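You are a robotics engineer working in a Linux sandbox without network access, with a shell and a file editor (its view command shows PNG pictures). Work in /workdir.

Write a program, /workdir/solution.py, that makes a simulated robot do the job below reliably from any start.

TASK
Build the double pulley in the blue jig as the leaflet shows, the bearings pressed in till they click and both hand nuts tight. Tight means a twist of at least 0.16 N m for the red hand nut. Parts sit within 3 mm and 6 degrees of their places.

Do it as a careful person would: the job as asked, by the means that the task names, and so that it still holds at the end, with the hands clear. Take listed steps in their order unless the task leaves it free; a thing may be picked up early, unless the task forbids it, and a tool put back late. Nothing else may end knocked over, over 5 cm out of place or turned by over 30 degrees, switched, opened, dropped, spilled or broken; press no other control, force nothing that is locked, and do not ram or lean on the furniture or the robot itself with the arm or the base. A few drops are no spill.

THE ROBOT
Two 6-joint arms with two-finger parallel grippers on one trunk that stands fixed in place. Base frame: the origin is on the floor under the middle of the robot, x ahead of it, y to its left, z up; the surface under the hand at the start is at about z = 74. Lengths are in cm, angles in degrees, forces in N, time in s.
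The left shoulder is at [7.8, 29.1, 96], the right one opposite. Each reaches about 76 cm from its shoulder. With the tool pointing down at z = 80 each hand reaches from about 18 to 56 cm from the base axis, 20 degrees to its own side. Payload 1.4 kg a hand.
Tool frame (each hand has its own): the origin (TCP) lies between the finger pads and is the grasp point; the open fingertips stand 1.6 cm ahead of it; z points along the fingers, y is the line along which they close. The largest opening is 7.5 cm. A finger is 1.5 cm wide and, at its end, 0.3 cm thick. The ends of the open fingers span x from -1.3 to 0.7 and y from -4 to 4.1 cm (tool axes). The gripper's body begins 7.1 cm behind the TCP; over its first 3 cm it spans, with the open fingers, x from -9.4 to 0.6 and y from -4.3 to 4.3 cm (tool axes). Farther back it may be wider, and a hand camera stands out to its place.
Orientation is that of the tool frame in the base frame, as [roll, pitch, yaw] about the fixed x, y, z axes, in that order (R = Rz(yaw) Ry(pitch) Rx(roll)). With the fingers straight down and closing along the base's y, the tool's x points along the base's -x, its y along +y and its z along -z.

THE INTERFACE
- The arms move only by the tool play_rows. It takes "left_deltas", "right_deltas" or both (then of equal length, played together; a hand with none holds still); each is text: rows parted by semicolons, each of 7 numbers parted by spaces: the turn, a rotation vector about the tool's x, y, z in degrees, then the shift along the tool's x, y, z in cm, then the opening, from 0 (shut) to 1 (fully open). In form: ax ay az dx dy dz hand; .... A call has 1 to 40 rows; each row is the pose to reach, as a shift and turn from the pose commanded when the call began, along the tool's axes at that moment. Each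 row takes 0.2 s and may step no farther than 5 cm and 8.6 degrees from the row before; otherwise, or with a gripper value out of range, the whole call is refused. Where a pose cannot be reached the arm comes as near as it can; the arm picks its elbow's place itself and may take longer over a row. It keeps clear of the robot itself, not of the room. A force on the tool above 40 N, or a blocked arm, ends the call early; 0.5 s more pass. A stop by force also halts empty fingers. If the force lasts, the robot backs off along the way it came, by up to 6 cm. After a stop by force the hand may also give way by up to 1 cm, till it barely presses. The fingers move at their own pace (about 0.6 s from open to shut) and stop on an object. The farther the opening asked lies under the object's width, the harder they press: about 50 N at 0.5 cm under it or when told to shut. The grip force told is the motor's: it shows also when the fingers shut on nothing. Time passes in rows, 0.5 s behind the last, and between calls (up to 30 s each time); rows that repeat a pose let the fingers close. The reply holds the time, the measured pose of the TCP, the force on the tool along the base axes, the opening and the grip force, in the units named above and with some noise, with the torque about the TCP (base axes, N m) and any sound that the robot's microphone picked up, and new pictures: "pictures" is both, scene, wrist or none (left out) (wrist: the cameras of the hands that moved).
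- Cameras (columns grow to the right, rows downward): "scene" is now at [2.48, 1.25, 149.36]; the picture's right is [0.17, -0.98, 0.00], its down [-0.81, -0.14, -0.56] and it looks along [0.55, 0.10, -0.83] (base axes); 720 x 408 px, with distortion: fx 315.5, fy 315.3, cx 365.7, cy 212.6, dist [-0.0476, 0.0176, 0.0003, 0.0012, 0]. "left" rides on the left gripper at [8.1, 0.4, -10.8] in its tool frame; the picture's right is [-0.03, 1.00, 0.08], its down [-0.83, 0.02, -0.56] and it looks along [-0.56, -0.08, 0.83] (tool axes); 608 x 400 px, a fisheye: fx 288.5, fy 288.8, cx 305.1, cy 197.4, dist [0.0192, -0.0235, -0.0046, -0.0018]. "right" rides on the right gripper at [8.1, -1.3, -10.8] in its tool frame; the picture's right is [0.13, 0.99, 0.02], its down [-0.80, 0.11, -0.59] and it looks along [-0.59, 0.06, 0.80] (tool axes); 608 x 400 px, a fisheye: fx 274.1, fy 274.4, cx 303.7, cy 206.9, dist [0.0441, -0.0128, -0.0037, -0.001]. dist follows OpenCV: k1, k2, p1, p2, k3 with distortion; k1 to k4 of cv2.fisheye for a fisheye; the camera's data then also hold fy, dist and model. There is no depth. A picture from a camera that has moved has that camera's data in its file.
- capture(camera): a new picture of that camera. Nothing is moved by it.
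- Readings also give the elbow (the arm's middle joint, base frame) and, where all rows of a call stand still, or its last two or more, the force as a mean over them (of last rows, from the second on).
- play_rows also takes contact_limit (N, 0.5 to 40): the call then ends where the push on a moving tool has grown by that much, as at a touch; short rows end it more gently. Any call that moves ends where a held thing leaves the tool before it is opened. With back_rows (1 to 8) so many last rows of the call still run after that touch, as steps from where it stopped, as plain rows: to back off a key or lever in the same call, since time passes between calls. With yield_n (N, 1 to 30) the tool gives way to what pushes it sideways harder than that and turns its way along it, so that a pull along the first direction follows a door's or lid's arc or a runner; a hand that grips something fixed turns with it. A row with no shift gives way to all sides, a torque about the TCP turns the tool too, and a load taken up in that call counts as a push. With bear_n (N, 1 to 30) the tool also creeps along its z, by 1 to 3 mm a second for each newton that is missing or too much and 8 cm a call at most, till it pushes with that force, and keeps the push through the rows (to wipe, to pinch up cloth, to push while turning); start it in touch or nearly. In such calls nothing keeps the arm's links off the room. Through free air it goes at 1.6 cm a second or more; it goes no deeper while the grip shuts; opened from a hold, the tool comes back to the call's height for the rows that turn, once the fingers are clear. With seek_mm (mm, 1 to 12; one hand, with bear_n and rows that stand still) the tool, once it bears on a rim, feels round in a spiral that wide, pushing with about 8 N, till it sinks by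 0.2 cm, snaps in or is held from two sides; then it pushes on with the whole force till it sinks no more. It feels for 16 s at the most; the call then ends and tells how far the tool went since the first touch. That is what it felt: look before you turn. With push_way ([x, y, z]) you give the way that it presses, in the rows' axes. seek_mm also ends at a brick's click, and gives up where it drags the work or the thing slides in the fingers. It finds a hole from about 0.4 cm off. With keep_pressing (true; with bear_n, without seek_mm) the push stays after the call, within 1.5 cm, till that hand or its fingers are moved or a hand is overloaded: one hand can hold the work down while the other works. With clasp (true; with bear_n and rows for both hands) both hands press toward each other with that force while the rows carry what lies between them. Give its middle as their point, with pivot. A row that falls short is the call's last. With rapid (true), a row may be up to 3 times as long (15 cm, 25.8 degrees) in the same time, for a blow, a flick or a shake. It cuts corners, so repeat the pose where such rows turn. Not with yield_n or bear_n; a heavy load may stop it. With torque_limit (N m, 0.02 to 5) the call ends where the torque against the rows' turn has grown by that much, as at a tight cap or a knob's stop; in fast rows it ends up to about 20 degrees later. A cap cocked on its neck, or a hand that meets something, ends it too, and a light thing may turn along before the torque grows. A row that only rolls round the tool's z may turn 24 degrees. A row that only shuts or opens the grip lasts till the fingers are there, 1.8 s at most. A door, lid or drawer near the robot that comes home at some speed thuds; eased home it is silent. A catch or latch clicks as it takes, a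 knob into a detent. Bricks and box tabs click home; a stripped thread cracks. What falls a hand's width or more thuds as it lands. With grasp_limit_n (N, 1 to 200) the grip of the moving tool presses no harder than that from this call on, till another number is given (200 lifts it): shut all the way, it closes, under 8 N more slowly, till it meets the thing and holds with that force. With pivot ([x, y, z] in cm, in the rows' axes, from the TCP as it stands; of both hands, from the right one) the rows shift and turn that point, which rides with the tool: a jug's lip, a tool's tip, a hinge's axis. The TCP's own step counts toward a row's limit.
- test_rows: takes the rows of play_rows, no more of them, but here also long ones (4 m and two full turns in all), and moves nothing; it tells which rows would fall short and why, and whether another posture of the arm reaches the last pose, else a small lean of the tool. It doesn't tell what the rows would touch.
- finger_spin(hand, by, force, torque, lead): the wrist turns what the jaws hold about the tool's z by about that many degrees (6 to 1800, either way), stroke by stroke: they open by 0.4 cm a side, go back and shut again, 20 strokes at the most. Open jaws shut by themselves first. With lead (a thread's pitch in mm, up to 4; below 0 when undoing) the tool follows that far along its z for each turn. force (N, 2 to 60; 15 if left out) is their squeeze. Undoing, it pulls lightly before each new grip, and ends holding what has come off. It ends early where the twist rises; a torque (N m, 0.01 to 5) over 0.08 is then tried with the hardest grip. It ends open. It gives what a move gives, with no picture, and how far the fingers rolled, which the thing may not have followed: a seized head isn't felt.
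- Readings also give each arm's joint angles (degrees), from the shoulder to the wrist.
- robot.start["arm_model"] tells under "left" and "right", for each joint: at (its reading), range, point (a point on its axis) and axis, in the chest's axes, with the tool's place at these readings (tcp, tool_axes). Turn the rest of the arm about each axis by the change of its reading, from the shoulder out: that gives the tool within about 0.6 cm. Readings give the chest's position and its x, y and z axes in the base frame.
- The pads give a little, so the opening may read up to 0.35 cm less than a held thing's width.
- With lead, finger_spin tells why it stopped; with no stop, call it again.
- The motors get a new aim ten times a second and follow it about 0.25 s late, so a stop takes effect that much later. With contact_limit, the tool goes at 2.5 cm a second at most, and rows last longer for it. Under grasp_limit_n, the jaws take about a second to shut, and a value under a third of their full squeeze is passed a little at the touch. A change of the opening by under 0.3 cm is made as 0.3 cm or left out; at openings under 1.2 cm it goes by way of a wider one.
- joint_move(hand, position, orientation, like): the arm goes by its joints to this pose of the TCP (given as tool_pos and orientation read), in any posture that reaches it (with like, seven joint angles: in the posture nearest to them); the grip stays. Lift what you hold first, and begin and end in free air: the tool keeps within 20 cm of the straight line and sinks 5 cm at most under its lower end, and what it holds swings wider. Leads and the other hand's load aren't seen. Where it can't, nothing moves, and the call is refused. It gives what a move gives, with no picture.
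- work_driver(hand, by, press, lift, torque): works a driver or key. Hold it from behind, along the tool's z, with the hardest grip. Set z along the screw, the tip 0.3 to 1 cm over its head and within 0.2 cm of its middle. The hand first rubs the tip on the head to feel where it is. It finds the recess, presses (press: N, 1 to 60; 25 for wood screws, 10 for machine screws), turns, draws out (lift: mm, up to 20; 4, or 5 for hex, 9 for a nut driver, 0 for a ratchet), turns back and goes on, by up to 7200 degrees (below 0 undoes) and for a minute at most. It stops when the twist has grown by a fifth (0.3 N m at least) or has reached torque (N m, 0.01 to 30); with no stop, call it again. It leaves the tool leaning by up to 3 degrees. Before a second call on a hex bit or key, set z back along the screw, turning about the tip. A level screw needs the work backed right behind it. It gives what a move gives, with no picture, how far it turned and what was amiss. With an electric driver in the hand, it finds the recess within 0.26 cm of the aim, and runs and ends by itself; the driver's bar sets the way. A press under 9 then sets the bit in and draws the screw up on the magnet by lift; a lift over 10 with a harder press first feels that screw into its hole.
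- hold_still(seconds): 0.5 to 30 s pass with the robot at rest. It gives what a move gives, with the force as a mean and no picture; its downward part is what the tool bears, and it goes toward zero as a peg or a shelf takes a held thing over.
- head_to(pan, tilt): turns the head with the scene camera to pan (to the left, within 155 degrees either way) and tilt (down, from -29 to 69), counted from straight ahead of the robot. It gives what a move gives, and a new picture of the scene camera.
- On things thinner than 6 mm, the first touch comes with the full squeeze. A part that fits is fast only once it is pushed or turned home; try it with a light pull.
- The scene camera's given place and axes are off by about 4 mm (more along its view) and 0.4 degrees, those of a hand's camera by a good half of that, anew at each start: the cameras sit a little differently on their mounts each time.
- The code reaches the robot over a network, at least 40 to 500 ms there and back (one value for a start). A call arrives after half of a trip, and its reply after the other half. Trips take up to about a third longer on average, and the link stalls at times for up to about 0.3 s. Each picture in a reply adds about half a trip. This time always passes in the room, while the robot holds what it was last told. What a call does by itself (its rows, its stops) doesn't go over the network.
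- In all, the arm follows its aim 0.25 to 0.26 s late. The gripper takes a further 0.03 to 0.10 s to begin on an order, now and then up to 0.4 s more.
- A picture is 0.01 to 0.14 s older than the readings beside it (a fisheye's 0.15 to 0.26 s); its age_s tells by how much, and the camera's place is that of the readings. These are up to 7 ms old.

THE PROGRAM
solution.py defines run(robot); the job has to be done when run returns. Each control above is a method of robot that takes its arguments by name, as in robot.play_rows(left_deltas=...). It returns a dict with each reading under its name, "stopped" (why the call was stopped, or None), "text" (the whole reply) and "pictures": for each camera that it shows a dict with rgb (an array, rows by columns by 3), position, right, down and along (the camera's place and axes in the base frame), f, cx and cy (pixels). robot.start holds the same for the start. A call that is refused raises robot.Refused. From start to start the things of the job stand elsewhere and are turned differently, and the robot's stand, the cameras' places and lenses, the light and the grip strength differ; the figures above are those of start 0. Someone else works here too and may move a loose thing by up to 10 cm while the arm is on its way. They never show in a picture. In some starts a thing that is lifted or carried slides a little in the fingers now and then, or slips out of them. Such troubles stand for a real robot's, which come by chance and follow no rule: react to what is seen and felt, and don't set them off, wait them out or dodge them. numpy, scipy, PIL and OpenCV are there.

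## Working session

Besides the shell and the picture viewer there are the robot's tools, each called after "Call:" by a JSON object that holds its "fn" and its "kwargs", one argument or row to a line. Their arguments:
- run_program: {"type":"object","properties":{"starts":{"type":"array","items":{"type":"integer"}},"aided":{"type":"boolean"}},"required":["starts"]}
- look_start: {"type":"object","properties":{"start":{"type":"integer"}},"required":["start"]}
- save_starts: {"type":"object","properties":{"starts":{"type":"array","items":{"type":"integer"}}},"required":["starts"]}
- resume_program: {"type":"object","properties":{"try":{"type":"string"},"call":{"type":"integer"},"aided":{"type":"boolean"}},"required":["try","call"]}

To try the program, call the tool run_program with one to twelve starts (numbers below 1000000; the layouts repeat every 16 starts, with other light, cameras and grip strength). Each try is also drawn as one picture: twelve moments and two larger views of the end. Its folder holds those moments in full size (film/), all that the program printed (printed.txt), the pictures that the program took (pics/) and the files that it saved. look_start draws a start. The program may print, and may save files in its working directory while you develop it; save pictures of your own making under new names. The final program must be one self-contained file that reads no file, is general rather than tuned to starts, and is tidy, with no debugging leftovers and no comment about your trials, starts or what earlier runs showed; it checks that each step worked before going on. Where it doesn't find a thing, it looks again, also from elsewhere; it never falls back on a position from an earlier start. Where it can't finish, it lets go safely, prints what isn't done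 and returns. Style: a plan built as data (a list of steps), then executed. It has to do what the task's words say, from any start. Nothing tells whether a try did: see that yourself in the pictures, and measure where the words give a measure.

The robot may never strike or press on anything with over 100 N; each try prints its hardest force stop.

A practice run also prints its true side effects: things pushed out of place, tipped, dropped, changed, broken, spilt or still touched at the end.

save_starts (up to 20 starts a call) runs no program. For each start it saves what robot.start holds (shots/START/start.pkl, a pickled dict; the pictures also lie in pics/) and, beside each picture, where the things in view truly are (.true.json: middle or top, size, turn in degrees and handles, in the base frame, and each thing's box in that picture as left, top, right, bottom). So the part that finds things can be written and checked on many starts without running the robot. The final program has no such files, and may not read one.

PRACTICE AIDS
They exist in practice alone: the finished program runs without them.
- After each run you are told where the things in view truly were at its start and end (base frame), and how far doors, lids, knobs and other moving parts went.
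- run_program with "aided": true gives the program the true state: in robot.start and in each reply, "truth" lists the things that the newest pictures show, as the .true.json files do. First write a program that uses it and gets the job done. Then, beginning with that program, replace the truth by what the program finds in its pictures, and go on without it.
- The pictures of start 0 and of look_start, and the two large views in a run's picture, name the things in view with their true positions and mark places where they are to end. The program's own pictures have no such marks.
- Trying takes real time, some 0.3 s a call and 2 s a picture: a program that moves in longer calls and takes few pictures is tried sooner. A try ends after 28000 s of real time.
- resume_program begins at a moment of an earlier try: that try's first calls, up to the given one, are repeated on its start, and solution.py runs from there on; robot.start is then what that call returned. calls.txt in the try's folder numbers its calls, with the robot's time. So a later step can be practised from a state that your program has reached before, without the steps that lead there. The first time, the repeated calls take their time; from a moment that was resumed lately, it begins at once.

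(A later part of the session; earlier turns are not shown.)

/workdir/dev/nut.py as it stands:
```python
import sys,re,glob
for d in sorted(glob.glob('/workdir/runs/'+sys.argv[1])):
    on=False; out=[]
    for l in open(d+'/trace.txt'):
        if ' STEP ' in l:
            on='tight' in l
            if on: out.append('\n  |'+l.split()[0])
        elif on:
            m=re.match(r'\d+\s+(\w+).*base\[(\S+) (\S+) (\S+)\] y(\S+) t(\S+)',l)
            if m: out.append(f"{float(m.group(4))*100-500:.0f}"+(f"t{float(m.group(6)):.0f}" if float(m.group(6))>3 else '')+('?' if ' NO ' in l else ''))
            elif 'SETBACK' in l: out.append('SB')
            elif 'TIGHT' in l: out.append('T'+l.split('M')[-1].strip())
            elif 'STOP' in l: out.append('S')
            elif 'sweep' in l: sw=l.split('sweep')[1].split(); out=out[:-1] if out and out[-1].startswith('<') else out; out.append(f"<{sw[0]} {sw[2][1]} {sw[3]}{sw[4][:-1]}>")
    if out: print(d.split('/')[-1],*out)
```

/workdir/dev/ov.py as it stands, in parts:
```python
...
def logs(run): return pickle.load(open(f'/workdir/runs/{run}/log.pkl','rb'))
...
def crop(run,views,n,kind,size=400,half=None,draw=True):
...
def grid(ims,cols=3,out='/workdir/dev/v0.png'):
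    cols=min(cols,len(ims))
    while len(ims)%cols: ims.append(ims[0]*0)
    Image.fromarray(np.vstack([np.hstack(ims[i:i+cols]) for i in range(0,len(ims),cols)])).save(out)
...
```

```bash
cd /workdir && cat src/d_tracking.py src/e_kinematics.py src/f_belief.py
```

```text
# --------------------------------------------------------------------------------------
# Fitting a shape to the edges in a picture. Poses here are in the camera's frame, and
# lengths are those of the shapes, that is, true lengths divided by the parts' scale.
# --------------------------------------------------------------------------------------

TINTS = np.array([[.31, .36, .33], [.17, .32, .51], [.33, .34, .33], [.55, .29, .16],
                  [.47, .40, .13], [.32, .34, .34], [.62, .19, .19], [.33, .34, .33]])
SHADES = np.array([0, 0, np.nan, 0, np.nan, -1, 0, 0])


def gripper_solids(hand, opening, scale):
    """The fingers and the body of a gripper at a pose, as (prisms, pose) that hide things."""
    hand = pose(hand[:3, 3] / scale, hand[:3, :3])
    fronts = [Prism(BLACK, np.array([[-7, -20], [7, -20], [7, -5.8], [-7, -5.8]]) / scale, -9.4, 0.7)]
    pads = []
    for side in (1, -1):
        outline = (FINGER_FRONT + [opening / 2, 0]) * [side, 1] / scale
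        fronts.append(Prism(BLACK, outline[::side], -0.5 / scale, 0.65 / scale))
        faces = sorted(side * (opening / 2 + np.array([0.05, 0.3])) / scale)
        pads.append(Prism(BLACK, FINGER_PAD[:, ::-1] / scale, *faces))
    return [(fronts, hand @ pose(axes=np.c_[Y, Z, X])), (pads, hand @ pose(axes=np.c_[Z, X, Y]))]


def cast(solids, rays):
    """What rays from the camera meet first: distance, index of the solid, material, normal."""
    distance, owner = np.full(len(rays), np.inf), np.full(len(rays), -1)
    material, normal = np.full(len(rays), TABLE), np.zeros((len(rays), 3))
    middle = unit(rays.mean(axis=0))
    spread = np.arccos(np.clip((rays @ middle).min(), -1, 1))
    for index, (prisms, place) in enumerate(solids):
        eye, local, axis = inverse(place)[:3, 3], rays @ place[:3, :3], middle @ place[:3, :3]
        for prism in prisms:
            away = np.linalg.norm(prism.centre - eye)
            aside = np.arccos(np.clip((prism.centre - eye) @ axis / away, -1, 1))
            if away > prism.radius and aside > spread + np.arcsin(prism.radius / away):
                continue
            reach, facing = prism.cast(eye, local)
            nearer = reach < distance
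            distance[nearer], owner[nearer] = reach[nearer], index
            material[nearer], normal[nearer] = prism.material, facing[nearer] @ place[:3, :3].T
    return distance, owner, material, normal


class Outline:
    """The edge points of a shape that should show in a picture."""

    def __init__(self, picture, prisms, place, others):
        self.picture = picture
        eye = inverse(place)[:3, 3]
        spacing = 2.0 * np.linalg.norm(eye) / picture.focal[0]
        self.slack = 0.09 / spacing  # by how many pixels rounded edges may lie off the shape's
        rows = np.vstack([prism.edges(eye, max(spacing, prism.radius / 30)) for prism in prisms])
        points = apply(place, rows[:, :3])
        pixels = picture.project(points)
        slopes = np.stack([picture.project(points + 1e-3 * axis) - pixels for axis in (X, Y, Z)], axis=-1) / 1e-3
        normals = unit(np.einsum("nij,nj->ni", slopes, rows[:, 3:] @ place[:3, :3].T))[:, ::-1] * [1, -1]
        keep = np.flatnonzero(picture.contains(pixels) & (points[:, 2] > 1))
        self.count = len(keep)
        if not self.count:
            return
        flanks = [picture.rays(pixels[keep] + side * 1.3 * normals[keep]) for side in (-1, 1)]
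        hits = cast([(prisms, place), *others], np.vstack([*flanks, unit(points[keep])]))
        distance, owner, material, facing = (np.stack(np.split(values, 3)) for values in hits)
        ahead = np.linalg.norm(points[keep], axis=1) - distance
        shown = (ahead[2] < 0.05) & (ahead[:2] < np.where(owner[:2] == 0, 12 * spacing, 0.1)).all(axis=0)
        flush = ((facing[0] * facing[1]).sum(axis=1) > 0.9) & (ahead[:2].min(axis=0) > -1.5)
        shown &= (material[0] != material[1]) | ~flush
        keep = keep[shown]
        self.count, self.points, self.pixels, self.normals = len(keep), rows[keep, :3], pixels[keep], normals[keep]
        levers = (points - place[:3, 3])[keep, None]
        self.slopes = np.concatenate([slopes[keep], np.cross(levers, slopes[keep])], axis=-1)
        before, after = material[:2, shown]
        self.tint = TINTS[after] - TINTS[before]
        self.red = (before == RED) != (after == RED)
        self.tinted = np.linalg.norm(self.tint, axis=1) > 0.12
        self.shade = np.sign(np.nan_to_num(SHADES[after] - SHADES[before]))
        self.floor = np.where(np.isnan(SHADES[after] + SHADES[before]), 0.3, 0.1)
        self.floor[~self.tinted & (self.shade == 0)] = 0.6
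        self.best = np.where(self.floor == 0.6, 0.6, 1.0)

    def contrast(self, before, after, which=slice(None)):
        """The change of colour across the edge points; beside red only its hue counts, not glints."""
        change = after - before
        return np.where(self.red[which], np.abs(change @ np.float32([1, -0.5, -0.5])), np.sqrt((change ** 2).sum(axis=-1)))

    def fitness(self, before, after, which=slice(None)):
        """How well pairs of colours across the edge points suit the materials there, 0 to 1."""
        def tints(colours):
            return colours / (colours.sum(axis=-1, keepdims=True) + 30)
        tint = self.tint[which]
        by_tint = ((tints(after) - tints(before)) * tint).sum(axis=-1) / (0.3 * (tint ** 2).sum(axis=1) + 1e-6)
        by_shade = (after - before).sum(axis=-1) * self.shade[which] > 0
        return np.clip(np.where(self.tinted[which], by_tint, by_shade), self.floor[which], 1)

    def scores(self, steps, span):
        """How well the picture agrees with each of many steps of the pose."""
        which = np.unique(np.linspace(0, self.count - 1, 90).astype(int))
        pixels = self.pixels[which] + (steps @ self.slopes[which].reshape(-1, 6).T).reshape(len(steps), -1, 2)
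        before, after = (self.picture.colours(pixels + side * span * self.normals[which]) for side in (-1, 1))
        contrast = self.contrast(before, after, which)
        return (self.fitness(before, after, which) * contrast / (contrast + 30)).mean(axis=1)

    def search(self, covariance):
        """The step of the pose, within its uncertainty, that roughly lays it on the picture's edges."""
        root = np.linalg.cholesky(covariance)
        _, spread, axes = np.linalg.svd(self.slopes.reshape(-1, 6) @ root, full_matrices=False)
        spread, root = spread / np.sqrt(self.count) + 1e-9, root @ axes.T
        random = np.random.default_rng(0)
        count = int(np.clip(30 * np.prod(np.maximum(1, spread)), 200, 5000))
        trials = np.vstack([np.zeros(6), random.normal(size=(count, 6)) * np.minimum(1.3, spread)])
        for span, stride, kept in ((2.5, 2.0, 25), (2.0, 1.2, 12), (1.5, 0.6, 5), (1.2, 0.3, 3), (1.2, 0, 1)):
            merit = 60 * self.scores(trials @ root.T, span) - (trials ** 2).sum(axis=1) / 2
            best = trials[np.argsort(-merit)[:kept]]
            scatter = random.normal(size=(24 * kept, 6)) * np.minimum(stride / spread, np.minimum(0.5, spread))
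            trials = np.vstack([best, np.repeat(best, 24, axis=0) + scatter])
        return root @ best[0]

    def candidates(self):
        """Edges in the picture near each edge point: their offsets along its normal and strengths."""
        offsets = np.arange(-5.5, 5.6, 0.5)[:, None, None]
        along = self.normals[:, ::-1] * [1, -1]
        profile = np.mean([self.picture.colours(self.pixels + offsets * self.normals + shift * along)
                           for shift in (-0.8, 0, 0.8)], axis=0)
        contrast = self.contrast(profile[:-2], profile[2:])
        left, peak, right = contrast[1:-3], contrast[2:-2], contrast[3:-1]
        is_peak = (peak > left) & (peak >= right)
        places = offsets[3:-3, :, 0] + is_peak * 0.25 * (right - left) / np.maximum(2 * peak - left - right, 1e-6)
        return places, is_peak * self.fitness(profile[:-6], profile[6:]) * peak ** 2 / (peak ** 2 + 9.0 ** 2)

    def fit(self, mean, covariance):
        """The likeliest step of the pose, and each edge point's offset and weight."""
        places, strengths = self.candidates()
        self.rows = np.einsum("ni,nij->nj", self.normals, self.slopes)
        prior, step = np.linalg.inv(covariance), np.zeros(6)
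        for width in np.hypot([1.3, 1.1, 0.9, 0.7, 0.6, 0.6, 0.6], self.slack):
            shares = strengths * np.exp(-0.5 * ((places - self.rows @ step) / width) ** 2)
            weights = shares.sum(axis=0)
            offsets = (shares * places).sum(axis=0) / (weights + 1e-9)
            weighted = self.rows.T * weights / 0.6 ** 2
            step = np.linalg.solve(prior + weighted @ self.rows, prior @ mean + weighted @ offsets)
        return step, offsets, weights


@dataclass
class Sighting:
    """A shape found in a picture: rows @ (step from the expected pose) = values, to a noise of one."""
    rows: np.ndarray
    values: np.ndarray
    quality: float
    surprise: float
    count: int


def sight(picture, prisms, expected, covariance, others):
    """Look for a shape near its expected pose. None if too little of it is in view."""
    covariance = covariance + np.diag([0.02] * 3 + [0.002] * 3) ** 2
    place = expected
    for stage in ("search", "fit", "measure"):
        outline = Outline(picture, prisms, place, others)
        if outline.count < 14:
            return None
        if stage == "search":
            step = outline.search(covariance)
        else:
            step, offsets, weights = outline.fit(difference(expected, place), covariance)
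        place = nudged(place, step)
    # Blur and shading shift and swell a whole outline a little, so a small one's size tells nothing of its distance.
    radii, small = outline.pixels - outline.pixels.mean(axis=0), max(prism.radius for prism in prisms) < 1.5
    errors = np.c_[0.2 * outline.normals, (2.0 if small else 0.2) * (unit(radii) * outline.normals).sum(axis=1),
                   (0.3 if small else 0.0) * (radii * outline.normals).sum(axis=1)]
    noise = 0.55 * max(1.0, np.sqrt(weights.sum() / 80))
    system = np.c_[errors, outline.rows, offsets - outline.rows @ step] * np.sqrt(weights)[:, None] / noise
    triangle = np.linalg.qr(np.vstack([system, np.eye(4, 11)]), mode="r")
    rows = triangle[4:10, 4:10]
    values = triangle[4:10, 10] + rows @ difference(place, expected)
    surprise = np.sqrt(values @ np.linalg.solve(rows @ covariance @ rows.T + np.eye(6), values))
    return Sighting(rows, values, weights.sum() / outline.best.sum(), surprise, outline.count)


# --------------------------------------------------------------------------------------
# The arms' geometry. Both arms are described with the same joint directions.
# --------------------------------------------------------------------------------------

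SHOULDERS = {"left": np.array([6.0, 30.0, 96.0]), "right": np.array([6.0, -30.0, 96.0])}
JOINT_AXES = np.array([Z, Y, Y, Y, X, Z])
LINKS = np.array([[2, 0, 0], [0, 0, 26.4], [-6, 0, 24.5], [0, 0, 7.4], [0, 0, 0], [4.4, 0, 16.63]])
JOINT_RANGES = np.array([[-140, 140], [-88, 118], [14, 170], [-88, 88], [-88, 88], [-118, 118]])
FINGERS_DOWN = np.diag([-1.0, 1.0, -1.0])


def tool_axes(yaw, pitch):
    """Fingers that close level, turned by yaw and pointing forward from straight down by pitch."""
    return turn(Z, yaw) @ turn(Y, -pitch) @ FINGERS_DOWN


def pitch_of(tools):
    return np.degrees(np.arcsin(-tools[..., 2, 0]))


def link_frames(side, angles):
    """The frames at the six joints and, last, that of the tool."""
    frames = [pose(SHOULDERS[side])]
    for axis, angle, link in zip(JOINT_AXES, angles, LINKS):
        axes = turn(axis, angle)
        frames.append(frames[-1] @ pose(axes @ link, axes))
    return frames


def joint_slopes(frames, point=(0, 0, 0)):
    """The step of a point on the tool for a radian of each joint, as six columns."""
    axes = np.array([frame[:3, :3] @ axis for frame, axis in zip(frames, JOINT_AXES)])
    levers = apply(frames[-1], point) - np.array(frames[:-1])[:, :3, 3]
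    return np.c_[np.cross(axes, levers), axes].T


def joint_angles(side, tools):
    """The joint angles for one or many tool poses. Out of reach, the elbow's is out of its range."""
    axes = tools[..., :3, :3]
    wrist = tools[..., :3, 3] - axes @ LINKS[5] - SHOULDERS[side]
    swing = np.arctan2(wrist[..., 1], wrist[..., 0])
    cosine, sine = np.cos(swing)[..., None], np.sin(swing)[..., None]
    ahead, aside = cosine * axes[..., 0, :] + sine * axes[..., 1, :], cosine * axes[..., 1, :] - sine * axes[..., 0, :]
    slope = np.arctan2(ahead[..., 2], axes[..., 2, 2]) % (2 * np.pi)
    out = np.hypot(wrist[..., 0], wrist[..., 1]) - LINKS[0, 0] - LINKS[3, 2] * np.sin(slope)
    up = wrist[..., 2] - LINKS[3, 2] * np.cos(slope)
    upper, fore = np.linalg.norm(LINKS[1:3], axis=1)
    stretch = (out ** 2 + up ** 2 - upper ** 2 - fore ** 2) / (2 * upper * fore)
    bend = np.arccos(np.clip(stretch, -1, 1))
    shoulder = np.arctan2(out, up) - np.arctan2(fore * np.sin(bend), upper + fore * np.cos(bend))
    elbow = bend - np.arctan2(LINKS[2, 0], LINKS[2, 2]) - np.maximum(stretch - 1, 0)
    return np.degrees(np.stack([swing, shoulder, elbow, slope - shoulder - elbow,
                                -np.arcsin(np.clip(aside[..., 2], -1, 1)),
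                                np.arctan2(aside[..., 0], aside[..., 1])], axis=-1))


def joint_margin(angles):
    """How far the joint that is nearest to an end of its range still is from it."""
    return np.minimum(angles - JOINT_RANGES[:, 0], JOINT_RANGES[:, 1] - angles).min(axis=-1)


# --------------------------------------------------------------------------------------
# The belief: one Kalman filter over where the things are and how the robot misreads itself.
# --------------------------------------------------------------------------------------

UNKNOWNS = 150
JOINT_OFFSETS = np.radians([0.6, 1.0, 1.0, 3.5, 1.8, 1.8])
# What a move changes at random: the six joints' play, and how much of the base's shift has faded.
PLAY = np.r_[np.radians([0.17, 0.06, 0.08, 0.15, 0.2, 0.2]), 0.1]
PLAY_JOINT, PLAY_TRAVEL = [0, 1, 2, 3, 4, 5, 2], np.array([0.3, 5, 5, 5, 1, 1, 20])


def spread(across, upward, tilting, turning):
    """Standard deviations for the six steps of a pose, from cm and degrees."""
    return np.r_[across, across, upward, np.radians([tilting, tilting, turning])]


class Estimate:
    """A pose, with the step that it takes for each change of the belief's unknowns."""

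    def __init__(self, place, slope=None):
        self.place = place
        self.slope = np.zeros((6, UNKNOWNS)) if slope is None else slope

    def __matmul__(self, other):
        axes = self.place[:3, :3]
        slope = self.slope + np.vstack([axes @ other.slope[:3], axes @ other.slope[3:]])
        slope[:3] += np.cross(self.slope[3:].T, axes @ other.place[:3, 3]).T
        return Estimate(self.place @ other.place, slope)

    def inverse(self):
        back = Estimate(inverse(self.place))
        return Estimate(back.place, -(back @ self @ back).slope)


@dataclass(eq=False)
class Thing:
    """A part. Its pose is kept relative to what carries it: the table (None), a hand or a thing."""
    kind: Kind
    unknowns: slice
    local: np.ndarray = None
    carrier: object = None
    missing: bool = True


class Belief:
    def __init__(self):
        self.mean, self.covariance = np.zeros(UNKNOWNS), np.zeros((UNKNOWNS, UNKNOWNS))
        self.used, self.things, self.angles = 0, [], {}
        self.size, self.level = self.reserve([0.03]).start, self.reserve([0.8]).start
        self.mean[[self.size, self.level]] = 0.96, 74.0
        self.mounts = {"scene": self.reserve(spread(0.4, 0.6, 0.4, 0.4))}
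        self.bases, self.offsets, self.plays, self.sags = {}, {}, {}, {}
        for side in SHOULDERS:
            self.mounts[side] = self.reserve(spread(0.25, 0.3, 0.27, 0.27))
            self.bases[side] = self.reserve(spread(0.6, 0.6, 0.3, 0.0))
            self.offsets[side], self.plays[side] = self.reserve(JOINT_OFFSETS), self.reserve(PLAY)
            self.sags[side] = self.reserve(np.radians([0.5, 0.5, 1.0, 1.0]))
            self.centre_readings(side)

    def reserve(self, deviations):
        block = slice(self.used, self.used + len(deviations))
        self.used = block.stop
        self.loosen(block, deviations)
        return block

    def loosen(self, block, deviations):
        self.covariance[block, block] += np.diag(np.square(deviations))

    def derive(self, block, slope):
        """Let a block of unknowns follow from the others as the slope says."""
        self.covariance[block] = slope @ self.covariance
        self.covariance[:, block] = self.covariance @ slope.T

    def centre_readings(self, side):
        """The joints' offsets turn a hand far more than they shift it, so the arm's base makes up for them."""
        self.angles[side] = joint_angles(side, pose(SHOULDERS[side] + [30, 0, -12], FINGERS_DOWN))
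        shift = slice(self.bases[side].start, self.bases[side].start + 3)
        slope = np.eye(UNKNOWNS)[shift]
        slope[:, self.offsets[side]] = -0.9 * self.frame(side).slope[:3, self.offsets[side]]
        self.derive(shift, slope)

    def learn(self, rows, values):
        """Take in that rows @ (change of the unknowns) = values, to a noise of one."""
        shared = self.covariance @ rows.T
        gain = np.linalg.solve(rows @ shared + np.eye(len(rows)), shared.T).T
        self.mean = self.mean + gain @ values
        reduced = self.covariance - gain @ shared.T
        self.covariance = (reduced + reduced.T) / 2

    def settle(self, estimate, deviations):
        """Take in that a pose is no shift and no turn, to within these deviations."""
        self.learn(estimate.slope / deviations[:, None], -difference(estimate.place, np.eye(4)) / deviations)

    @property
    def scale(self):
        return self.mean[self.size]

    @property
    def table(self):
        return self.mean[self.level]

    def adjusted(self, place, block):
        return Estimate(nudged(place, self.mean[block]), np.eye(6, UNKNOWNS, block.start))

    def scaled(self, place):
        """A pose given in the parts' nominal lengths."""
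        estimate = Estimate(pose(place[:3, 3] * self.scale, place[:3, :3]))
        estimate.slope[:3, self.size] = place[:3, 3]
        return estimate

    def unscaled(self, estimate):
        position, slope = estimate.place[:3, 3] / self.scale, estimate.slope.copy()
        slope[:3, self.size] -= position
        slope[:3] /= self.scale
        return Estimate(pose(position, estimate.place[:3, :3]), slope)

    def read(self, side, angles):
        """Take a new reading of an arm. A joint that has moved may lie anywhere in its play again."""
        travel, block = np.abs(angles - self.angles[side]), self.plays[side]
        kept = np.exp(-travel[PLAY_JOINT] / PLAY_TRAVEL - travel.max() / 20)
        self.derive(block, kept[:, None] * np.eye(len(PLAY), UNKNOWNS, block.start))
        self.loosen(block, PLAY * np.sqrt(1 - kept ** 2))
        self.mean[block] *= kept
        self.angles[side] = angles

    def misreading(self, side, angles):
        """How the true joint angles differ from read ones, as a slope against the unknowns."""
        slope = np.eye(6, UNKNOWNS, self.offsets[side].start) + np.eye(6, UNKNOWNS, self.plays[side].start)
        slope[1:5, self.sags[side]] = np.diag(np.sin(np.radians([*np.cumsum(angles[1:4]), angles[4]])))
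        return slope

    def shift_share(self, side, angles):
        """The readings are shifted as if the arm's base were, but less so when the elbow is nearly straight.
        This is the share of the shift that is left; over 1 all of it is."""
        swing, shoulder, elbow = np.radians(np.moveaxis(angles, -1, 0)[:3])
        bend = elbow - np.radians(JOINT_RANGES[2, 0])
        lean = shoulder + bend / 2
        outward = np.stack([np.cos(swing) * np.sin(lean), np.sin(swing) * np.sin(lean), np.cos(lean)], axis=-1)
        stretch = outward @ self.mean[self.bases[side]][:3]
        return np.maximum(3.7 * np.sin(bend / 2 - 0.08 * np.sign(stretch)), 0) / (np.abs(stretch) + 1e-6)

    def hand(self, side):
        misreading = self.misreading(side, self.angles[side])
        angles = self.angles[side] + np.degrees(misreading @ self.mean)
        frames, share = link_frames(side, angles), self.shift_share(side, angles)
        base, fade = self.adjusted(np.eye(4), self.bases[side]), self.plays[side].stop - 1
        fading = np.clip(2.5 - 2 * share, 0, 2) * base.place[:3, 3]
        base.place[:3, 3] = SHOULDERS[side] + min(share, 1) * base.place[:3, 3] + fading * self.mean[fade]
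        base.slope[:3] *= min(share, 1)
        base.slope[:3, fade] = fading
        return base @ Estimate(shifted(frames[-1], -SHOULDERS[side]), joint_slopes(frames) @ misreading)

    def angles_for(self, side, tools):
        """The joint readings at which the tool is truly at one or many poses."""
        shift, lean = self.mean[self.bases[side]].reshape(2, 3)
        tools = pose(SHOULDERS[side], rotation(-lean)) @ pose(-SHOULDERS[side]) @ tools
        angles, positions = joint_angles(side, tools), tools[..., :3, 3].copy()
        for _ in range(4):
            share = self.shift_share(side, angles)
            share = np.minimum(share, 1) + np.clip(2.5 - 2 * share, 0, 2) * self.mean[self.plays[side]][-1]
            tools[..., :3, 3] = positions - np.multiply.outer(share, shift)
            angles = joint_angles(side, tools)
        angles -= np.degrees(self.mean[self.offsets[side]] + self.mean[self.plays[side]][:6])
        sagging = np.sin(np.radians(np.concatenate([np.cumsum(angles[..., 1:4], axis=-1), angles[..., 4:5]], axis=-1)))
        angles[..., 1:5] -= sagging * np.degrees(self.mean[self.sags[side]])
        return angles

    def frame(self, what):
        """The true pose of the table top (None), of a hand or of a thing."""
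        if what is None:
            table = Estimate(pose(self.table * Z))
            table.slope[2, self.level] = 1
            return table
        if what in SHOULDERS:
            return self.hand(what)
        return self.frame(what.carrier) @ self.adjusted(what.local, what.unknowns)

    def place(self, what):
        if isinstance(what, Thing):
            return self.place(what.carrier) @ nudged(what.local, self.mean[what.unknowns])
        return self.frame(what).place

    def relative(self, what, to):
        return self.frame(to).inverse() @ self.frame(what)

    def doubt(self, estimate):
        return estimate.slope @ self.covariance @ estimate.slope.T

    def add(self, kind):
        self.things.append(Thing(kind, self.reserve(np.zeros(6))))
        return self.things[-1]

    def known(self):
        return [thing for thing in self.things if thing.local is not None]

    def put(self, thing, carrier, local):
        self.derive(thing.unknowns, local.slope)
        self.mean[thing.unknowns] = 0
        thing.carrier, thing.local = carrier, local.place

    def lay(self, thing, spot):
        """Take it that a thing stands on the table, roughly at a pose."""
        self.put(thing, None, Estimate(spot))
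        self.unsettle(thing, spread(0.5, 0.2 if thing.kind is JIG else 0.3 * spot[2, 3], 0, 8))

    @contextmanager
    def supposing(self):
        """Whatever is taken in within this block is forgotten after it."""
        mean, covariance = self.mean.copy(), self.covariance.copy()
        things = [vars(thing).copy() for thing in self.things]
        yield
        self.mean, self.covariance = mean, covariance
        for thing, before in zip(self.things, things):
            vars(thing).update(before)

    def hand_over(self, thing, carrier):
        self.put(thing, carrier, self.relative(thing, carrier))

    def unsettle(self, thing, deviations, about=None):
        """Allow that a thing has stirred by so much, in the axes and about the origin of a pose."""
        place = self.place(thing)
        about = pose(place[:3, 3]) if about is None else about
        stirred = (Estimate(inverse(self.place(thing.carrier)) @ about) @ Estimate(np.eye(4), np.eye(6, UNKNOWNS))
                   @ Estimate(inverse(about) @ place))
        root = stirred.slope[:, :6] * deviations
        self.covariance[thing.unknowns, thing.unknowns] += root @ root.T
```

```bash
cd /workdir && for r in runs/031_*; do echo "== $r"; grep -v '^\[' $r/printed.txt | head -14 | cut -c1-200; done; python3 dev/nut.py '031*' | tail -30; cat dev/trace.py; cat dev/tr.sh; cat dev/ov.py
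```

```text
== runs/031_start112
To put the second spacer on: the spacer is not where it was.
The pulley is built.
== runs/031_start115
To put the first spacer on: the spacer does not show between the fingers.
To put the second hand nut on: the left arm was stopped: stopped in row 12 (left hand): the held thing left the tool; the commanded pose is now the measured one.
To put the second hand nut on: the hand nut does not show between the fingers.
To put the second hand nut on: the hand nut does not show between the fingers.
To put the second hand nut on: the hand nut does not show between the fingers.
To put the second hand nut on: the hand nut does not show between the fingers.
To put the second hand nut on: the hand nut does not show between the fingers.
To put the second hand nut on: the hand nut does not show between the fingers.
Not done: put the second hand nut on; tighten the first hand nut; tighten the second hand nut; make sure that the first hand nut is still tight.
== runs/031_start116
To press the second bearing in till it clicks: the bearing did not click.
The pulley is built.
== runs/031_start118
The pulley is built.
== runs/031_start119
The pulley is built.
== runs/031_start120
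To press the first bearing in till it clicks: the fingertips do not get on the bearing.
To lay the drilled plate on: the drilled plate sticks on its way down.
The pulley is built.
== runs/031_start121
To put the second wheel on: the wheel does not show between the fingers.
The pulley is built.
== runs/031_start124
To put the second wheel on: the wheel does not show between the fingers.
To put the second wheel on: the wheel does not show between the fingers.
To put the second wheel on: the wheel does not show between the fingers.
To put the second wheel on: the wheel does not show between the fingers.
The pulley is built.
== runs/031_start127
To put the first spacer on: the spacer sticks on its way down.
To lay the drilled plate on: the drilled plate does not show between the fingers.
The pulley is built.
  |555 <144 l 30,48> 119 112 106 103 95 89 83 80 75 66 63 57 51 42 37 33 27 21 S 14 T0.45 10 
  |687 <144 l 15,60> 10 T0.47 9
031_start116 
  |445 <144 r 15,72> 101 92 84 76 71 65 59 53 45 39 33 27 21 15 9 6 S 7 T0.54 5 
  |558 <144 r 15,60> 100 98 93 88 82 75 69 64 57 51 45 39 33 27 21 15 S 10 T0.57 7 
  |673 <144 r 15,72> 11 T0.61 9
031_start118 
  |459 <144 l 15,48> 103 96 89 83 78 71 65 58 52 45 40 33 25 19 14 9 S 3 3 S -1 T0.48 0 
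  |605 <144 l 15,36> 102 99 93 85 78 69 62 55 48 40 33 26 21 15 9 3 -4 S -5 T0.66 -8 
  |728 <144 l 15,48> 3 T0.61 4
031_start119 
  |383 <144 l 30,48> 93 87 82 77 70 65 60 54 48 42 36 31 24 18 13 S 10 T0.5 8 
  |488 <72 r 30,72> 95 94 82 77 74 71 69 66 64 61 59 56 53 50 S 47 52 46 40 37 34 32 29 26 23 20 17 14 12 9 S 10 T0.54 8 
  |718 <144 l 30,48> 5 T0.47 4
031_start120 
  |501 <144 l 20,48> 116 113 107 102 95 89 83 77 71 64 58 52 44 39 33 S 26 20 19 14 S 12 T0.52 10 
  |660 <72 l 25,0> 112 113 106 102 99 96 94 90 S 87 85 85 83 80 77 74 71 68 65 62 61 S 56 53 53 51 48 44 S 41 38 37 34 32 29 26 23 20 17 13 11 8 S 5 T0.56 4 
  |980 <144 l 20,48> 9 T0.61 7
031_start121 
  |413 <144 l 25,48> 95 92 87 82 75 69 64 57 51 46 39 34 28 22 S 14 T0.41 12 
  |516 <72 l 30,0> 91 92 89 87 84 81 79 S 76 72 71 68 S 66 63 62 59 56 54 51 48 45 42 39 36 33 S 30 27 S 26 23 23 20 18 S 13 T0.41 12 
  |816 <144 l 25,48> 13 T0.43 13
031_start124 
  |440 <144 l 30,36> 116 109 102 98 93 87 80 76 70 65 57 52 49 43 34 26 19 13 S 14 T0.41 7 
  |574 <144 r 20,96> 112 111 105 100 94 88 85 80 70 64 58 52 45 42 37 28 25 19 S 6 T0.56 4 
  |705 <144 l 30,36> 6 T0.6 4
031_start127 
  |494 <144 l 15,60> 93 86 80 75 68 62 55 48 42 37 31 24 18 11 S 8 T0.47 6 
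  |601 <144 l 15,48> 92 91 85 77 70 64 58 50 42 38 30 23 18 11 4 S 5 T0.53 6 
  |707 <144 l 15,60> 11 T0.61 9


# ---- dev tracing ----
import pickle,time,sys,functools,os
np.set_printoptions(legacy='1.25',linewidth=220,formatter={'float':lambda v:f'{v:.2f}'})
class Rec:
    def __init__(s,robot): s.r=robot; s.start=robot.start; s.Refused=robot.Refused; s.log=[]; s.n=0; s.views={}
    def __getattr__(s,name):
        def f(**kw):
            try: r=getattr(s.r,name)(**kw)
            except s.Refused as e: s.log.append((name,kw,str(e))); raise
            s.n+=1; s.log.append((name,kw,{**r,'pictures':{c:{k:v for k,v in p.items() if k!='rgb'} for c,p in (r.get('pictures') or {}).items()}}))
            extra=[l for l in r['text'].split('\n') if not l.startswith(('left_','right_','left joints','right joints','clock','chest','head pan','taken','played','stops so far'))]
            if extra or r.get('stopped'): T('   >>',name,r.get('stopped'),extra)
            return r
        return f
REC=None; TF=None
def T(*a): print(REC.n,*a,file=TF,flush=True)
def nm(t): return t.kind.name.split()[0][:4]+str(t.unknowns.start//6-11)
def _wrap(cls,name,before=None,after=None):
    old=getattr(cls,name)
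    @functools.wraps(old)
    def f(self,*a,**k):
        if before: before(self,*a,**k)
        r=old(self,*a,**k)
        if after: after(r,self,*a,**k)
        return r
    setattr(cls,name,f)
def _keep(v): REC.views[REC.n]=(v.camera,[(t.kind.name,v.solids([t])[0][1],v.seen.get(t) and v.seen[t].quality) for t in v.belief.known()],v.arm and (inverse(v.eye().place)@v.arm.place,v.arm.opening,v.belief.scale))
TN={PLATE:'studded side plate',GUARD:'orange cable guard',COVER:'drilled side plate',BUSH:'brass bush',WHEEL:'black pulley wheel',SPACER:'white spacer',BEARING:'ball bearing',NUT:'red hand nut'}
def _true(b,t):
    c=apply(b.place(t),[0,0,t.kind.height/2*b.scale]); ts=[u for u in REC.log[-1][2].get('truth',[]) if u['name']==TN.get(t.kind)]
    if not ts: return ''
    u=min(ts,key=lambda u:np.linalg.norm(c-u['centre'])); d=c-u['centre']
    return f"TRUE d[{d[0]:.1f} {d[1]:.1f} {d[2]:.1f}] t{u.get('tilt')}"
def _follow(r,v,t,*a,**k):
    _keep(v); b=v.belief; s=v.seen.get(t); f=sys._getframe(2); who=[]
    while f and len(who)<1:
        if not f.f_code.co_name.startswith(('watch','f','passed')) or f.f_code.co_name in('fit',): who.append(f.f_code.co_name)
        f=f.f_back
    base=FIT.base; P=b.relative(t,base if t is not base else FIT.workplace.jig).place; H=b.relative(t,v.camera).place; A=v.arm.place; d=apply(A,PINCH)-b.place(t)[:3,3]; fw=unit(np.cross(A[:3,1],Z))
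    T(f"  {who[0][:8]:8s} {v.camera[0]} {nm(t)}",f"q{s.quality:.2f}/{s.surprise:.1f}/{s.count}" if s else 'UNSEEN','' if v.shows(t) else 'NO',f"base{P[:3,3]/b.scale} y{heading(P[:3,0]):.1f} t{tilt(P):.1f} pinch{np.array([d@fw,d@A[:3,1],d[2]])} op{v.arm.opening:.2f} F{v.arm.sensed('wrist_force')[2]:.0f}",_true(b,t),*[f'!{nm(o)}:{x.quality:.2f}/{x.surprise:.0f}' for o,x in v.seen.items() if x and o is not t and not v.shows(o) and x.count>30])
_wrap(View,'follow',after=_follow)
_wrap(Workplace,'review',after=lambda r,w,v,*a,**k:(_keep(v),any(t.missing for t in w.parts) and T('  missing',[nm(t) for t in w.parts if t.missing])))
_wrap(Chart,'find',after=lambda r,c,t:t.missing or c.view.camera=='scene' and REC.n<6 or T('  found',nm(t),c.belief.place(t)[:3,3]))
def _take(f,c):
    A=f.belief.place(c.thing)@c.hold; B=c.goal@c.hold
    T(f" take {nm(c.thing)} {c.side} cost {c.cost:.1f} pitch {np.degrees(np.arcsin(-A[2,0])):.0f} roll {np.degrees(np.arcsin(A[2,1])):.0f} at {A[:2,3]} q",f.belief.angles_for(c.side,A).round().astype(int),f"to {B[:2,3]}",f.belief.angles_for(c.side,B).round().astype(int))
_wrap(Fitter,'take',before=_take)
_wrap(Planner,'sweep',after=lambda r,*a:T('  sweep',a[-1],r))
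_wrap(Fitter,'stroke',after=lambda r,f,a,n,*m:T(f"  stroke {'TIGHT' if r else 'STOP' if n in f.snug else ''} M{a.twist}"))
_co=carry_out
def carry_out(fitter,step):
    global FIT; FIT=fitter; T('STEP',step.text,f'cpu {time.process_time():.0f} scale {fitter.belief.scale:.3f}'); return _co(fitter,step)
_wrap(Setback,'__init__',before=lambda s,m:T('SETBACK',m))
_run=run
def run(robot):
    global REC,TF
    REC=Rec(robot); TF=open('trace.txt','w')
    try: _run(REC)
    finally: pickle.dump((REC.log,REC.views,{**robot.start,'pictures':{}}),open('log.pkl','wb'))
_wrap(Arm,'rub',before=lambda *a,**k:T('  rub'))
_wrap(Arm,'push',after=lambda r,a,p,m:T('  push',m,r))
#!/bin/bash
# tr.sh run from to [width]
awk -v a=$2 -v b=$3 '$1>=a && $1<=b' /workdir/runs/$1/trace.txt | grep -v "None \[.stops so far" | sed -E 's/ +/ /g; s/([[ -])0\./\1./g; s/q0\./q./; s/base\[/b[/; s/pinch\[/p[/; s/TRUE d/T/; s/; the commanded.*//' | cut -c1-${4:-140}
"""ov.py run kind|all call... : crops around a thing with the believed edges"""
import sys,pickle,json,glob,numpy as np,cv2
from PIL import Image
sys.path.insert(0,'/workdir')
import solution as S
K={k.name:k for k in [S.JIG,*S.PARTS]}
import functools
@functools.cache
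def logs(run): return pickle.load(open(f'/workdir/runs/{run}/log.pkl','rb'))
@functools.cache
def files(run):
    fs=sorted(glob.glob(f'/workdir/runs/{run}/pics/*.png'),key=lambda f:int(f.split('/')[-1].split('_')[0]))[3:]
    return dict(zip([i+1 for i,l in enumerate(l for l in logs(run)[0] if isinstance(l[2],dict)) for _ in l[2]['pictures']],fs))
def load(run,n):
    f=files(run)[n]; d=json.load(open(f[:-4]+'.json')); d['rgb']=np.array(Image.open(f))[...,:3]; return d
def crop(run,views,n,kind,size=400,half=None,draw=True):
    d=load(run,n); P=S.Picture(d); cam,things,hand=views[n] if n in views else (None,[],None)
    sel=[t for t in things if kind in t[0] and t[1][2,3]>0]
    if sel:
        t=min(sel,key=lambda t:np.linalg.norm(t[1][:3,3]*hand[2]-S.apply(hand[0],S.PINCH)) if hand else 0); c=P.project(S.apply(t[1],[0,0,K[t[0]].height/2]))
        h=half or max(45,1.5*K[t[0]].reach*P.focal[0]/np.linalg.norm(t[1][:3,3]))
    else: c=np.array(d['rgb'].shape[1::-1])/2; h=half or 220
    s=size/2/h; M=np.array([[s,0,size/2-s*c[0]],[0,s,size/2-s*c[1]]])
    im=cv2.warpAffine(d['rgb'],M,(size,size),flags=cv2.INTER_CUBIC)
    for t in things if draw else []:
        others=[(K[o[0]].prisms,o[1]) for o in things if o is not t]+(S.gripper_solids(*hand) if hand else [])
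        O=S.Outline(P,K[t[0]].prisms,t[1],others)
        if O.count:
            for p in O.pixels[::2]@M[:,:2].T+M[:,2]: cv2.circle(im,tuple(np.int32(p*16)),16,(0,255,0),-1,cv2.LINE_AA,4)
    if d['rgb'].shape[1]==608: im=np.ascontiguousarray(im[::-1,::-1])
    cv2.putText(im,f'{run[-7:]} {n}',(3,14),0,0.5,(255,255,0),1); return im
def grid(ims,cols=3,out='/workdir/dev/v0.png'):
    cols=min(cols,len(ims))
    while len(ims)%cols: ims.append(ims[0]*0)
    Image.fromarray(np.vstack([np.hstack(ims[i:i+cols]) for i in range(0,len(ims),cols)])).save(out)
if __name__=='__main__':
    run,kind=sys.argv[1:3]; _,views,_=pickle.load(open(f'/workdir/runs/{run}/log.pkl','rb'))
    grid([crop(run,views,int(n.strip('-')),kind,draw=not n.endswith('-')) for n in sys.argv[3:]])
```

```bash
cd /workdir && grep -n SETBACK runs/031_*/trace.txt | cut -c1-130
```

```text
runs/031_start112/trace.txt:164:300 SETBACK the spacer is not where it was
runs/031_start115/trace.txt:172:318 SETBACK the spacer does not show between the fingers
runs/031_start115/trace.txt:240:443 SETBACK the left arm was stopped: stopped in row 12 (left hand): the held thing left the tool;
runs/031_start115/trace.txt:245:454 SETBACK the hand nut does not show between the fingers
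runs/031_start115/trace.txt:250:461 SETBACK the hand nut does not show between the fingers
runs/031_start115/trace.txt:255:468 SETBACK the hand nut does not show between the fingers
runs/031_start115/trace.txt:260:475 SETBACK the hand nut does not show between the fingers
runs/031_start115/trace.txt:265:482 SETBACK the hand nut does not show between the fingers
runs/031_start115/trace.txt:270:489 SETBACK the hand nut does not show between the fingers
runs/031_start116/trace.txt:155:290 SETBACK the bearing did not click
runs/031_start120/trace.txt:145:265 SETBACK the fingertips do not get on the bearing
runs/031_start120/trace.txt:212:389 SETBACK the drilled plate sticks on its way down
runs/031_start121/trace.txt:84:147 SETBACK the wheel does not show between the fingers
runs/031_start124/trace.txt:82:142 SETBACK the wheel does not show between the fingers
runs/031_start124/trace.txt:92:153 SETBACK the wheel does not show between the fingers
runs/031_start124/trace.txt:100:162 SETBACK the wheel does not show between the fingers
runs/031_start124/trace.txt:109:171 SETBACK the wheel does not show between the fingers
runs/031_start127/trace.txt:185:345 SETBACK the spacer sticks on its way down
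runs/031_start127/trace.txt:218:407 SETBACK the drilled plate does not show between the fingers
```

```bash
cd /workdir && dev/tr.sh 031_start124 132 185 150; echo; dev/tr.sh 031_start121 138 158 150; python3 - <<'E'
import sys; sys.path.insert(0,'dev')
from ov import *
ims=[]
for run,k,ns in (('031_start124','wheel',(142,153,162)),('031_start121','wheel',(147,)),('031_start115','nut',(454,461))):
    v=logs(run)[1]
    ims+=[crop(run,v,n,k) for n in ns]
grid(ims)
E
```

```text
133 slide_do l whee10 q.45/1.3/313 b[4.59 -.00 1.24] y-129.5 t0.1 p[-.12 -.02 1.10] op6.45 F0 T[-.1 -.0 .1] t1 !dril3:0.34/2
136 confirm l whee10 q.54/0.7/230 b[4.55 -.00 1.19] y-129.9 t0.8 p[-.10 .23 9.48] op7.50 F0 T[-.1 -.0 .1] t0
136 STEP put the second wheel on cpu 46 scale .935
136 take whee5 left cost 8.7 pitch 45 roll 0 at [64.00 .99] q [-24 74 46 17 18 18] to [48.57 -8.27] [-51 84 -10 111 -44 -99]
138 take l whee5 q.74/1.4/147 b[3.69 -16.66 -2.12] y-94.6 t0.5 p[-.29 -.46 12.70] op7.50 F-1 T[-.1 .0 .1] t0
140 close_in l whee5 q.62/4.8/363 b[3.65 -16.54 -2.12] y-94.7 t0.5 p[-.03 .09 3.89] op7.50 F-0 T[-.2 .0 .1] t0 !whee10:0.27/3 !dril3:0.32/2
142 close_in l whee5 q.56/6.8/381 NO b[3.65 -16.54 -2.11] y-94.7 t0.5 p[-.18 -.08 1.02] op7.50 F0 T[-.2 -.0 .1] t0
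142 SETBACK the wheel does not show between the fingers
145 found whee5 [64.47 .41 74.18]
145 found bear6 [57.39 18.17 74.18]
145 found bear11 [49.79 -22.14 74.18]
145 found spac7 [54.97 -15.43 74.18]
145 take whee5 left cost 11.0 pitch 45 roll 0 at [63.87 .89] q [-25 71 51 12 10 10] to [48.55 -8.29] [-51 84 -10 111 -44 -99]
147 take l whee5 q.83/3.8/119 b[3.72 -16.53 -2.11] y-84.8 t0.5 p[.03 -.19 12.86] op7.50 F1 T[-.2 .0 .1] t0
149 close_in l whee5 q.60/4.1/366 b[3.74 -16.56 -2.11] y-85.1 t0.5 p[-.04 .18 4.04] op7.50 F-0 T[-.2 .0 .1] t0 !jig0:0.38/2 !dril3:0.30/2
151 close_in l whee5 q.59/4.4/381 b[3.84 -16.16 -2.11] y-89.4 t0.5 p[.54 .00 1.64] op7.50 F-2 T[-.6 .1 .1] t0 !dril3:0.33/5
153 close_in l whee5 q.59/7.6/376 NO b[3.79 -16.16 -2.11] y-89.3 t0.5 p[-.05 -.26 1.13] op7.50 F0 T[-.6 .1 .1] t0 !dril3:0.35/5
153 SETBACK the wheel does not show between the fingers
156 found whee5 [64.46 .38 74.19]
156 found bear11 [49.77 -22.19 74.19]
156 found spac7 [54.94 -15.43 74.19]
156 take whee5 left cost 15.1 pitch 45 roll 0 at [63.86 .86] q [-25 71 51 12 10 10] to [48.55 -8.29] [-51 84 -10 111 -44 -99]
158 take l whee5 q.82/3.3/120 b[3.68 -16.57 -2.11] y-84.3 t0.5 p[-.02 -.38 12.83] op7.50 F1 T[-.2 -.0 .1] t0
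160 close_in l whee5 q.63/4.5/365 b[3.71 -16.57 -2.11] y-84.3 t0.5 p[-.17 .08 3.88] op7.50 F-1 T[-.2 .0 .1] t0 !jig0:0.39/2 !dril3:0.34/2
162 close_in l whee5 q.57/7.4/381 NO b[3.71 -16.58 -2.11] y-84.4 t0.5 p[-.11 -.14 .92] op7.50 F-1 T[-.2 .0 .1] t0 !dril3:0.20/2
162 SETBACK the wheel does not show between the fingers
165 found whee5 [64.48 .36 74.20]
165 found bear6 [49.76 -22.18 74.20]
165 found bear11 [57.39 17.92 74.20]
165 found spac7 [54.98 -15.46 74.20]
165 take whee5 left cost 16.7 pitch 40 roll 0 at [63.83 .65] q [-27 77 37 25 -1 -2] to [48.74 -8.37] [ -49 84 -25 136 -36 -115]
167 take l whee5 q.69/2.6/208 b[3.74 -16.57 -2.11] y-83.4 t0.4 p[-1.44 .16 12.44] op7.50 F0 T[-.2 .0 .1] t0
169 close_in l whee5 q.64/2.3/354 b[3.73 -16.57 -2.11] y-83.7 t0.4 p[.03 -.17 4.10] op7.50 F-1 T[-.2 .0 .1] t0
171 close_in l whee5 q.19/2.1/381 NO b[3.73 -16.57 -2.11] y-83.7 t0.4 p[.13 -.25 1.40] op7.50 F-2 T[-.2 .0 .1] t0 !jig0:0.34/6 !spac7:0.34/3 !dril3:0.
171 SETBACK the wheel does not show between the fingers
174 found whee5 [64.46 .37 74.20]
174 found bear6 [49.76 -22.21 74.20]
174 found spac7 [54.98 -15.45 74.20]
174 take whee5 left cost 17.6 pitch 45 roll 0 at [63.99 .97] q [-23 75 43 19 21 21] to [48.42 -8.14] [-50 84 10 76 -44 -78]
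176 take l whee5 q.75/1.7/146 b[3.73 -16.61 -2.11] y-84.4 t0.4 p[-.69 -.41 12.82] op7.50 F0 T[-.2 .0 .1] t0
178 close_in l whee5 q.64/3.8/367 b[3.75 -16.59 -2.11] y-84.0 t0.4 p[.05 -.01 3.93] op7.50 F0 T[-.2 .0 .1] t0 !whee10:0.32/4 !jig0:0.40/4 !bear6:0.31/
180 close_in l whee5 q.58/5.5/382 b[3.74 -16.55 -2.11] y-84.6 t0.4 p[.29 -.12 1.79] op7.50 F-1 T[-.2 .0 .1] t0 !whee10:0.39/4 !dril3:0.24/2
182 close_in l whee5 q.55/2.1/380 b[4.18 -16.44 -2.11] y-82.1 t0.4 p[.36 .02 1.22] op7.50 F-2 T[-.3 .4 .1] t0 !whee10:0.39/5 !dril3:0.33/3
184 close_in l whee5 q.60/6.3/379 b[3.92 -16.62 -2.11] y-75.0 t0.4 p[-.33 -.22 1.28] op7.50 F0 T[-.2 .2 .1] t0 !whee10:0.39/7 !dril3:0.30/4

139 slide_do l whee5 q.61/0.8/318 b[4.64 .21 1.24] y179.7 t0.3 p[.04 -.02 1.34] op6.80 F2 T[.2 .1 -.2] t0
142 confirm l whee5 q.72/1.7/235 b[4.57 .17 1.17] y179.6 t0.2 p[-.15 -.18 9.24] op7.50 F1 T[.1 .1 -.3] t0
142 STEP put the second wheel on cpu 43 scale .990
142 take whee10 right cost 3.2 pitch 30 roll 0 at [44.02 -28.33] q [ 2 28 130 -8 0 2] to [52.25 4.29] [ 33 75 30 58 -25 -52]
145 take r whee10 q.69/1.7/233 b[-37.88 8.43 -1.98] y-87.9 t0.2 p[-.14 -.11 12.44] op7.50 F-0 T[.2 .0 -.2] t0
147 close_in r whee10 q.08/1.5/351 NO b[-37.89 8.43 -1.98] y-87.9 t0.2 p[-.08 .01 3.77] op7.50 F0 T[-5.7 1.2 -.2] t0
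147 SETBACK the wheel does not show between the fingers
150 found whee10 [50.49 -29.58 73.74]
150 found bear6 [33.50 -24.69 73.74]
150 found spac7 [31.18 -11.72 73.74]
150 found spac12 [62.27 12.90 73.73]
150 missing ['bear11']
150 take whee10 right cost 3.3 pitch 30 roll 0 at [49.98 -29.88] q [ -3 38 110 5 -14 -25] to [52.57 4.37] [ 32 83 -7 102 -30 -87]
152 take r whee10 q.61/1.2/235 b[-39.32 2.57 -2.00] y-92.4 t0.2 p[-.33 .19 12.42] op7.50 F-0 T[.2 -.1 -.2] t0
154 close_in r whee10 q.70/1.4/354 b[-39.31 2.59 -2.00] y-92.4 t0.2 p[-.12 -.10 3.61] op7.50 F-0 T[.2 -.0 -.2] t0
156 close_in r whee10 q.63/2.2/376 b[-39.30 2.62 -1.99] y-93.4 t0.2 p[.07 .24 1.31] op7.50 F0 T[.2 -.0 -.2] t0
158 close_in r whee10 q.63/1.2/379 b[-39.29 2.61 -1.99] y-94.0 t0.2 p[-.27 .15 1.05] op7.50 F1 T[.2 -.0 -.2] t0
```

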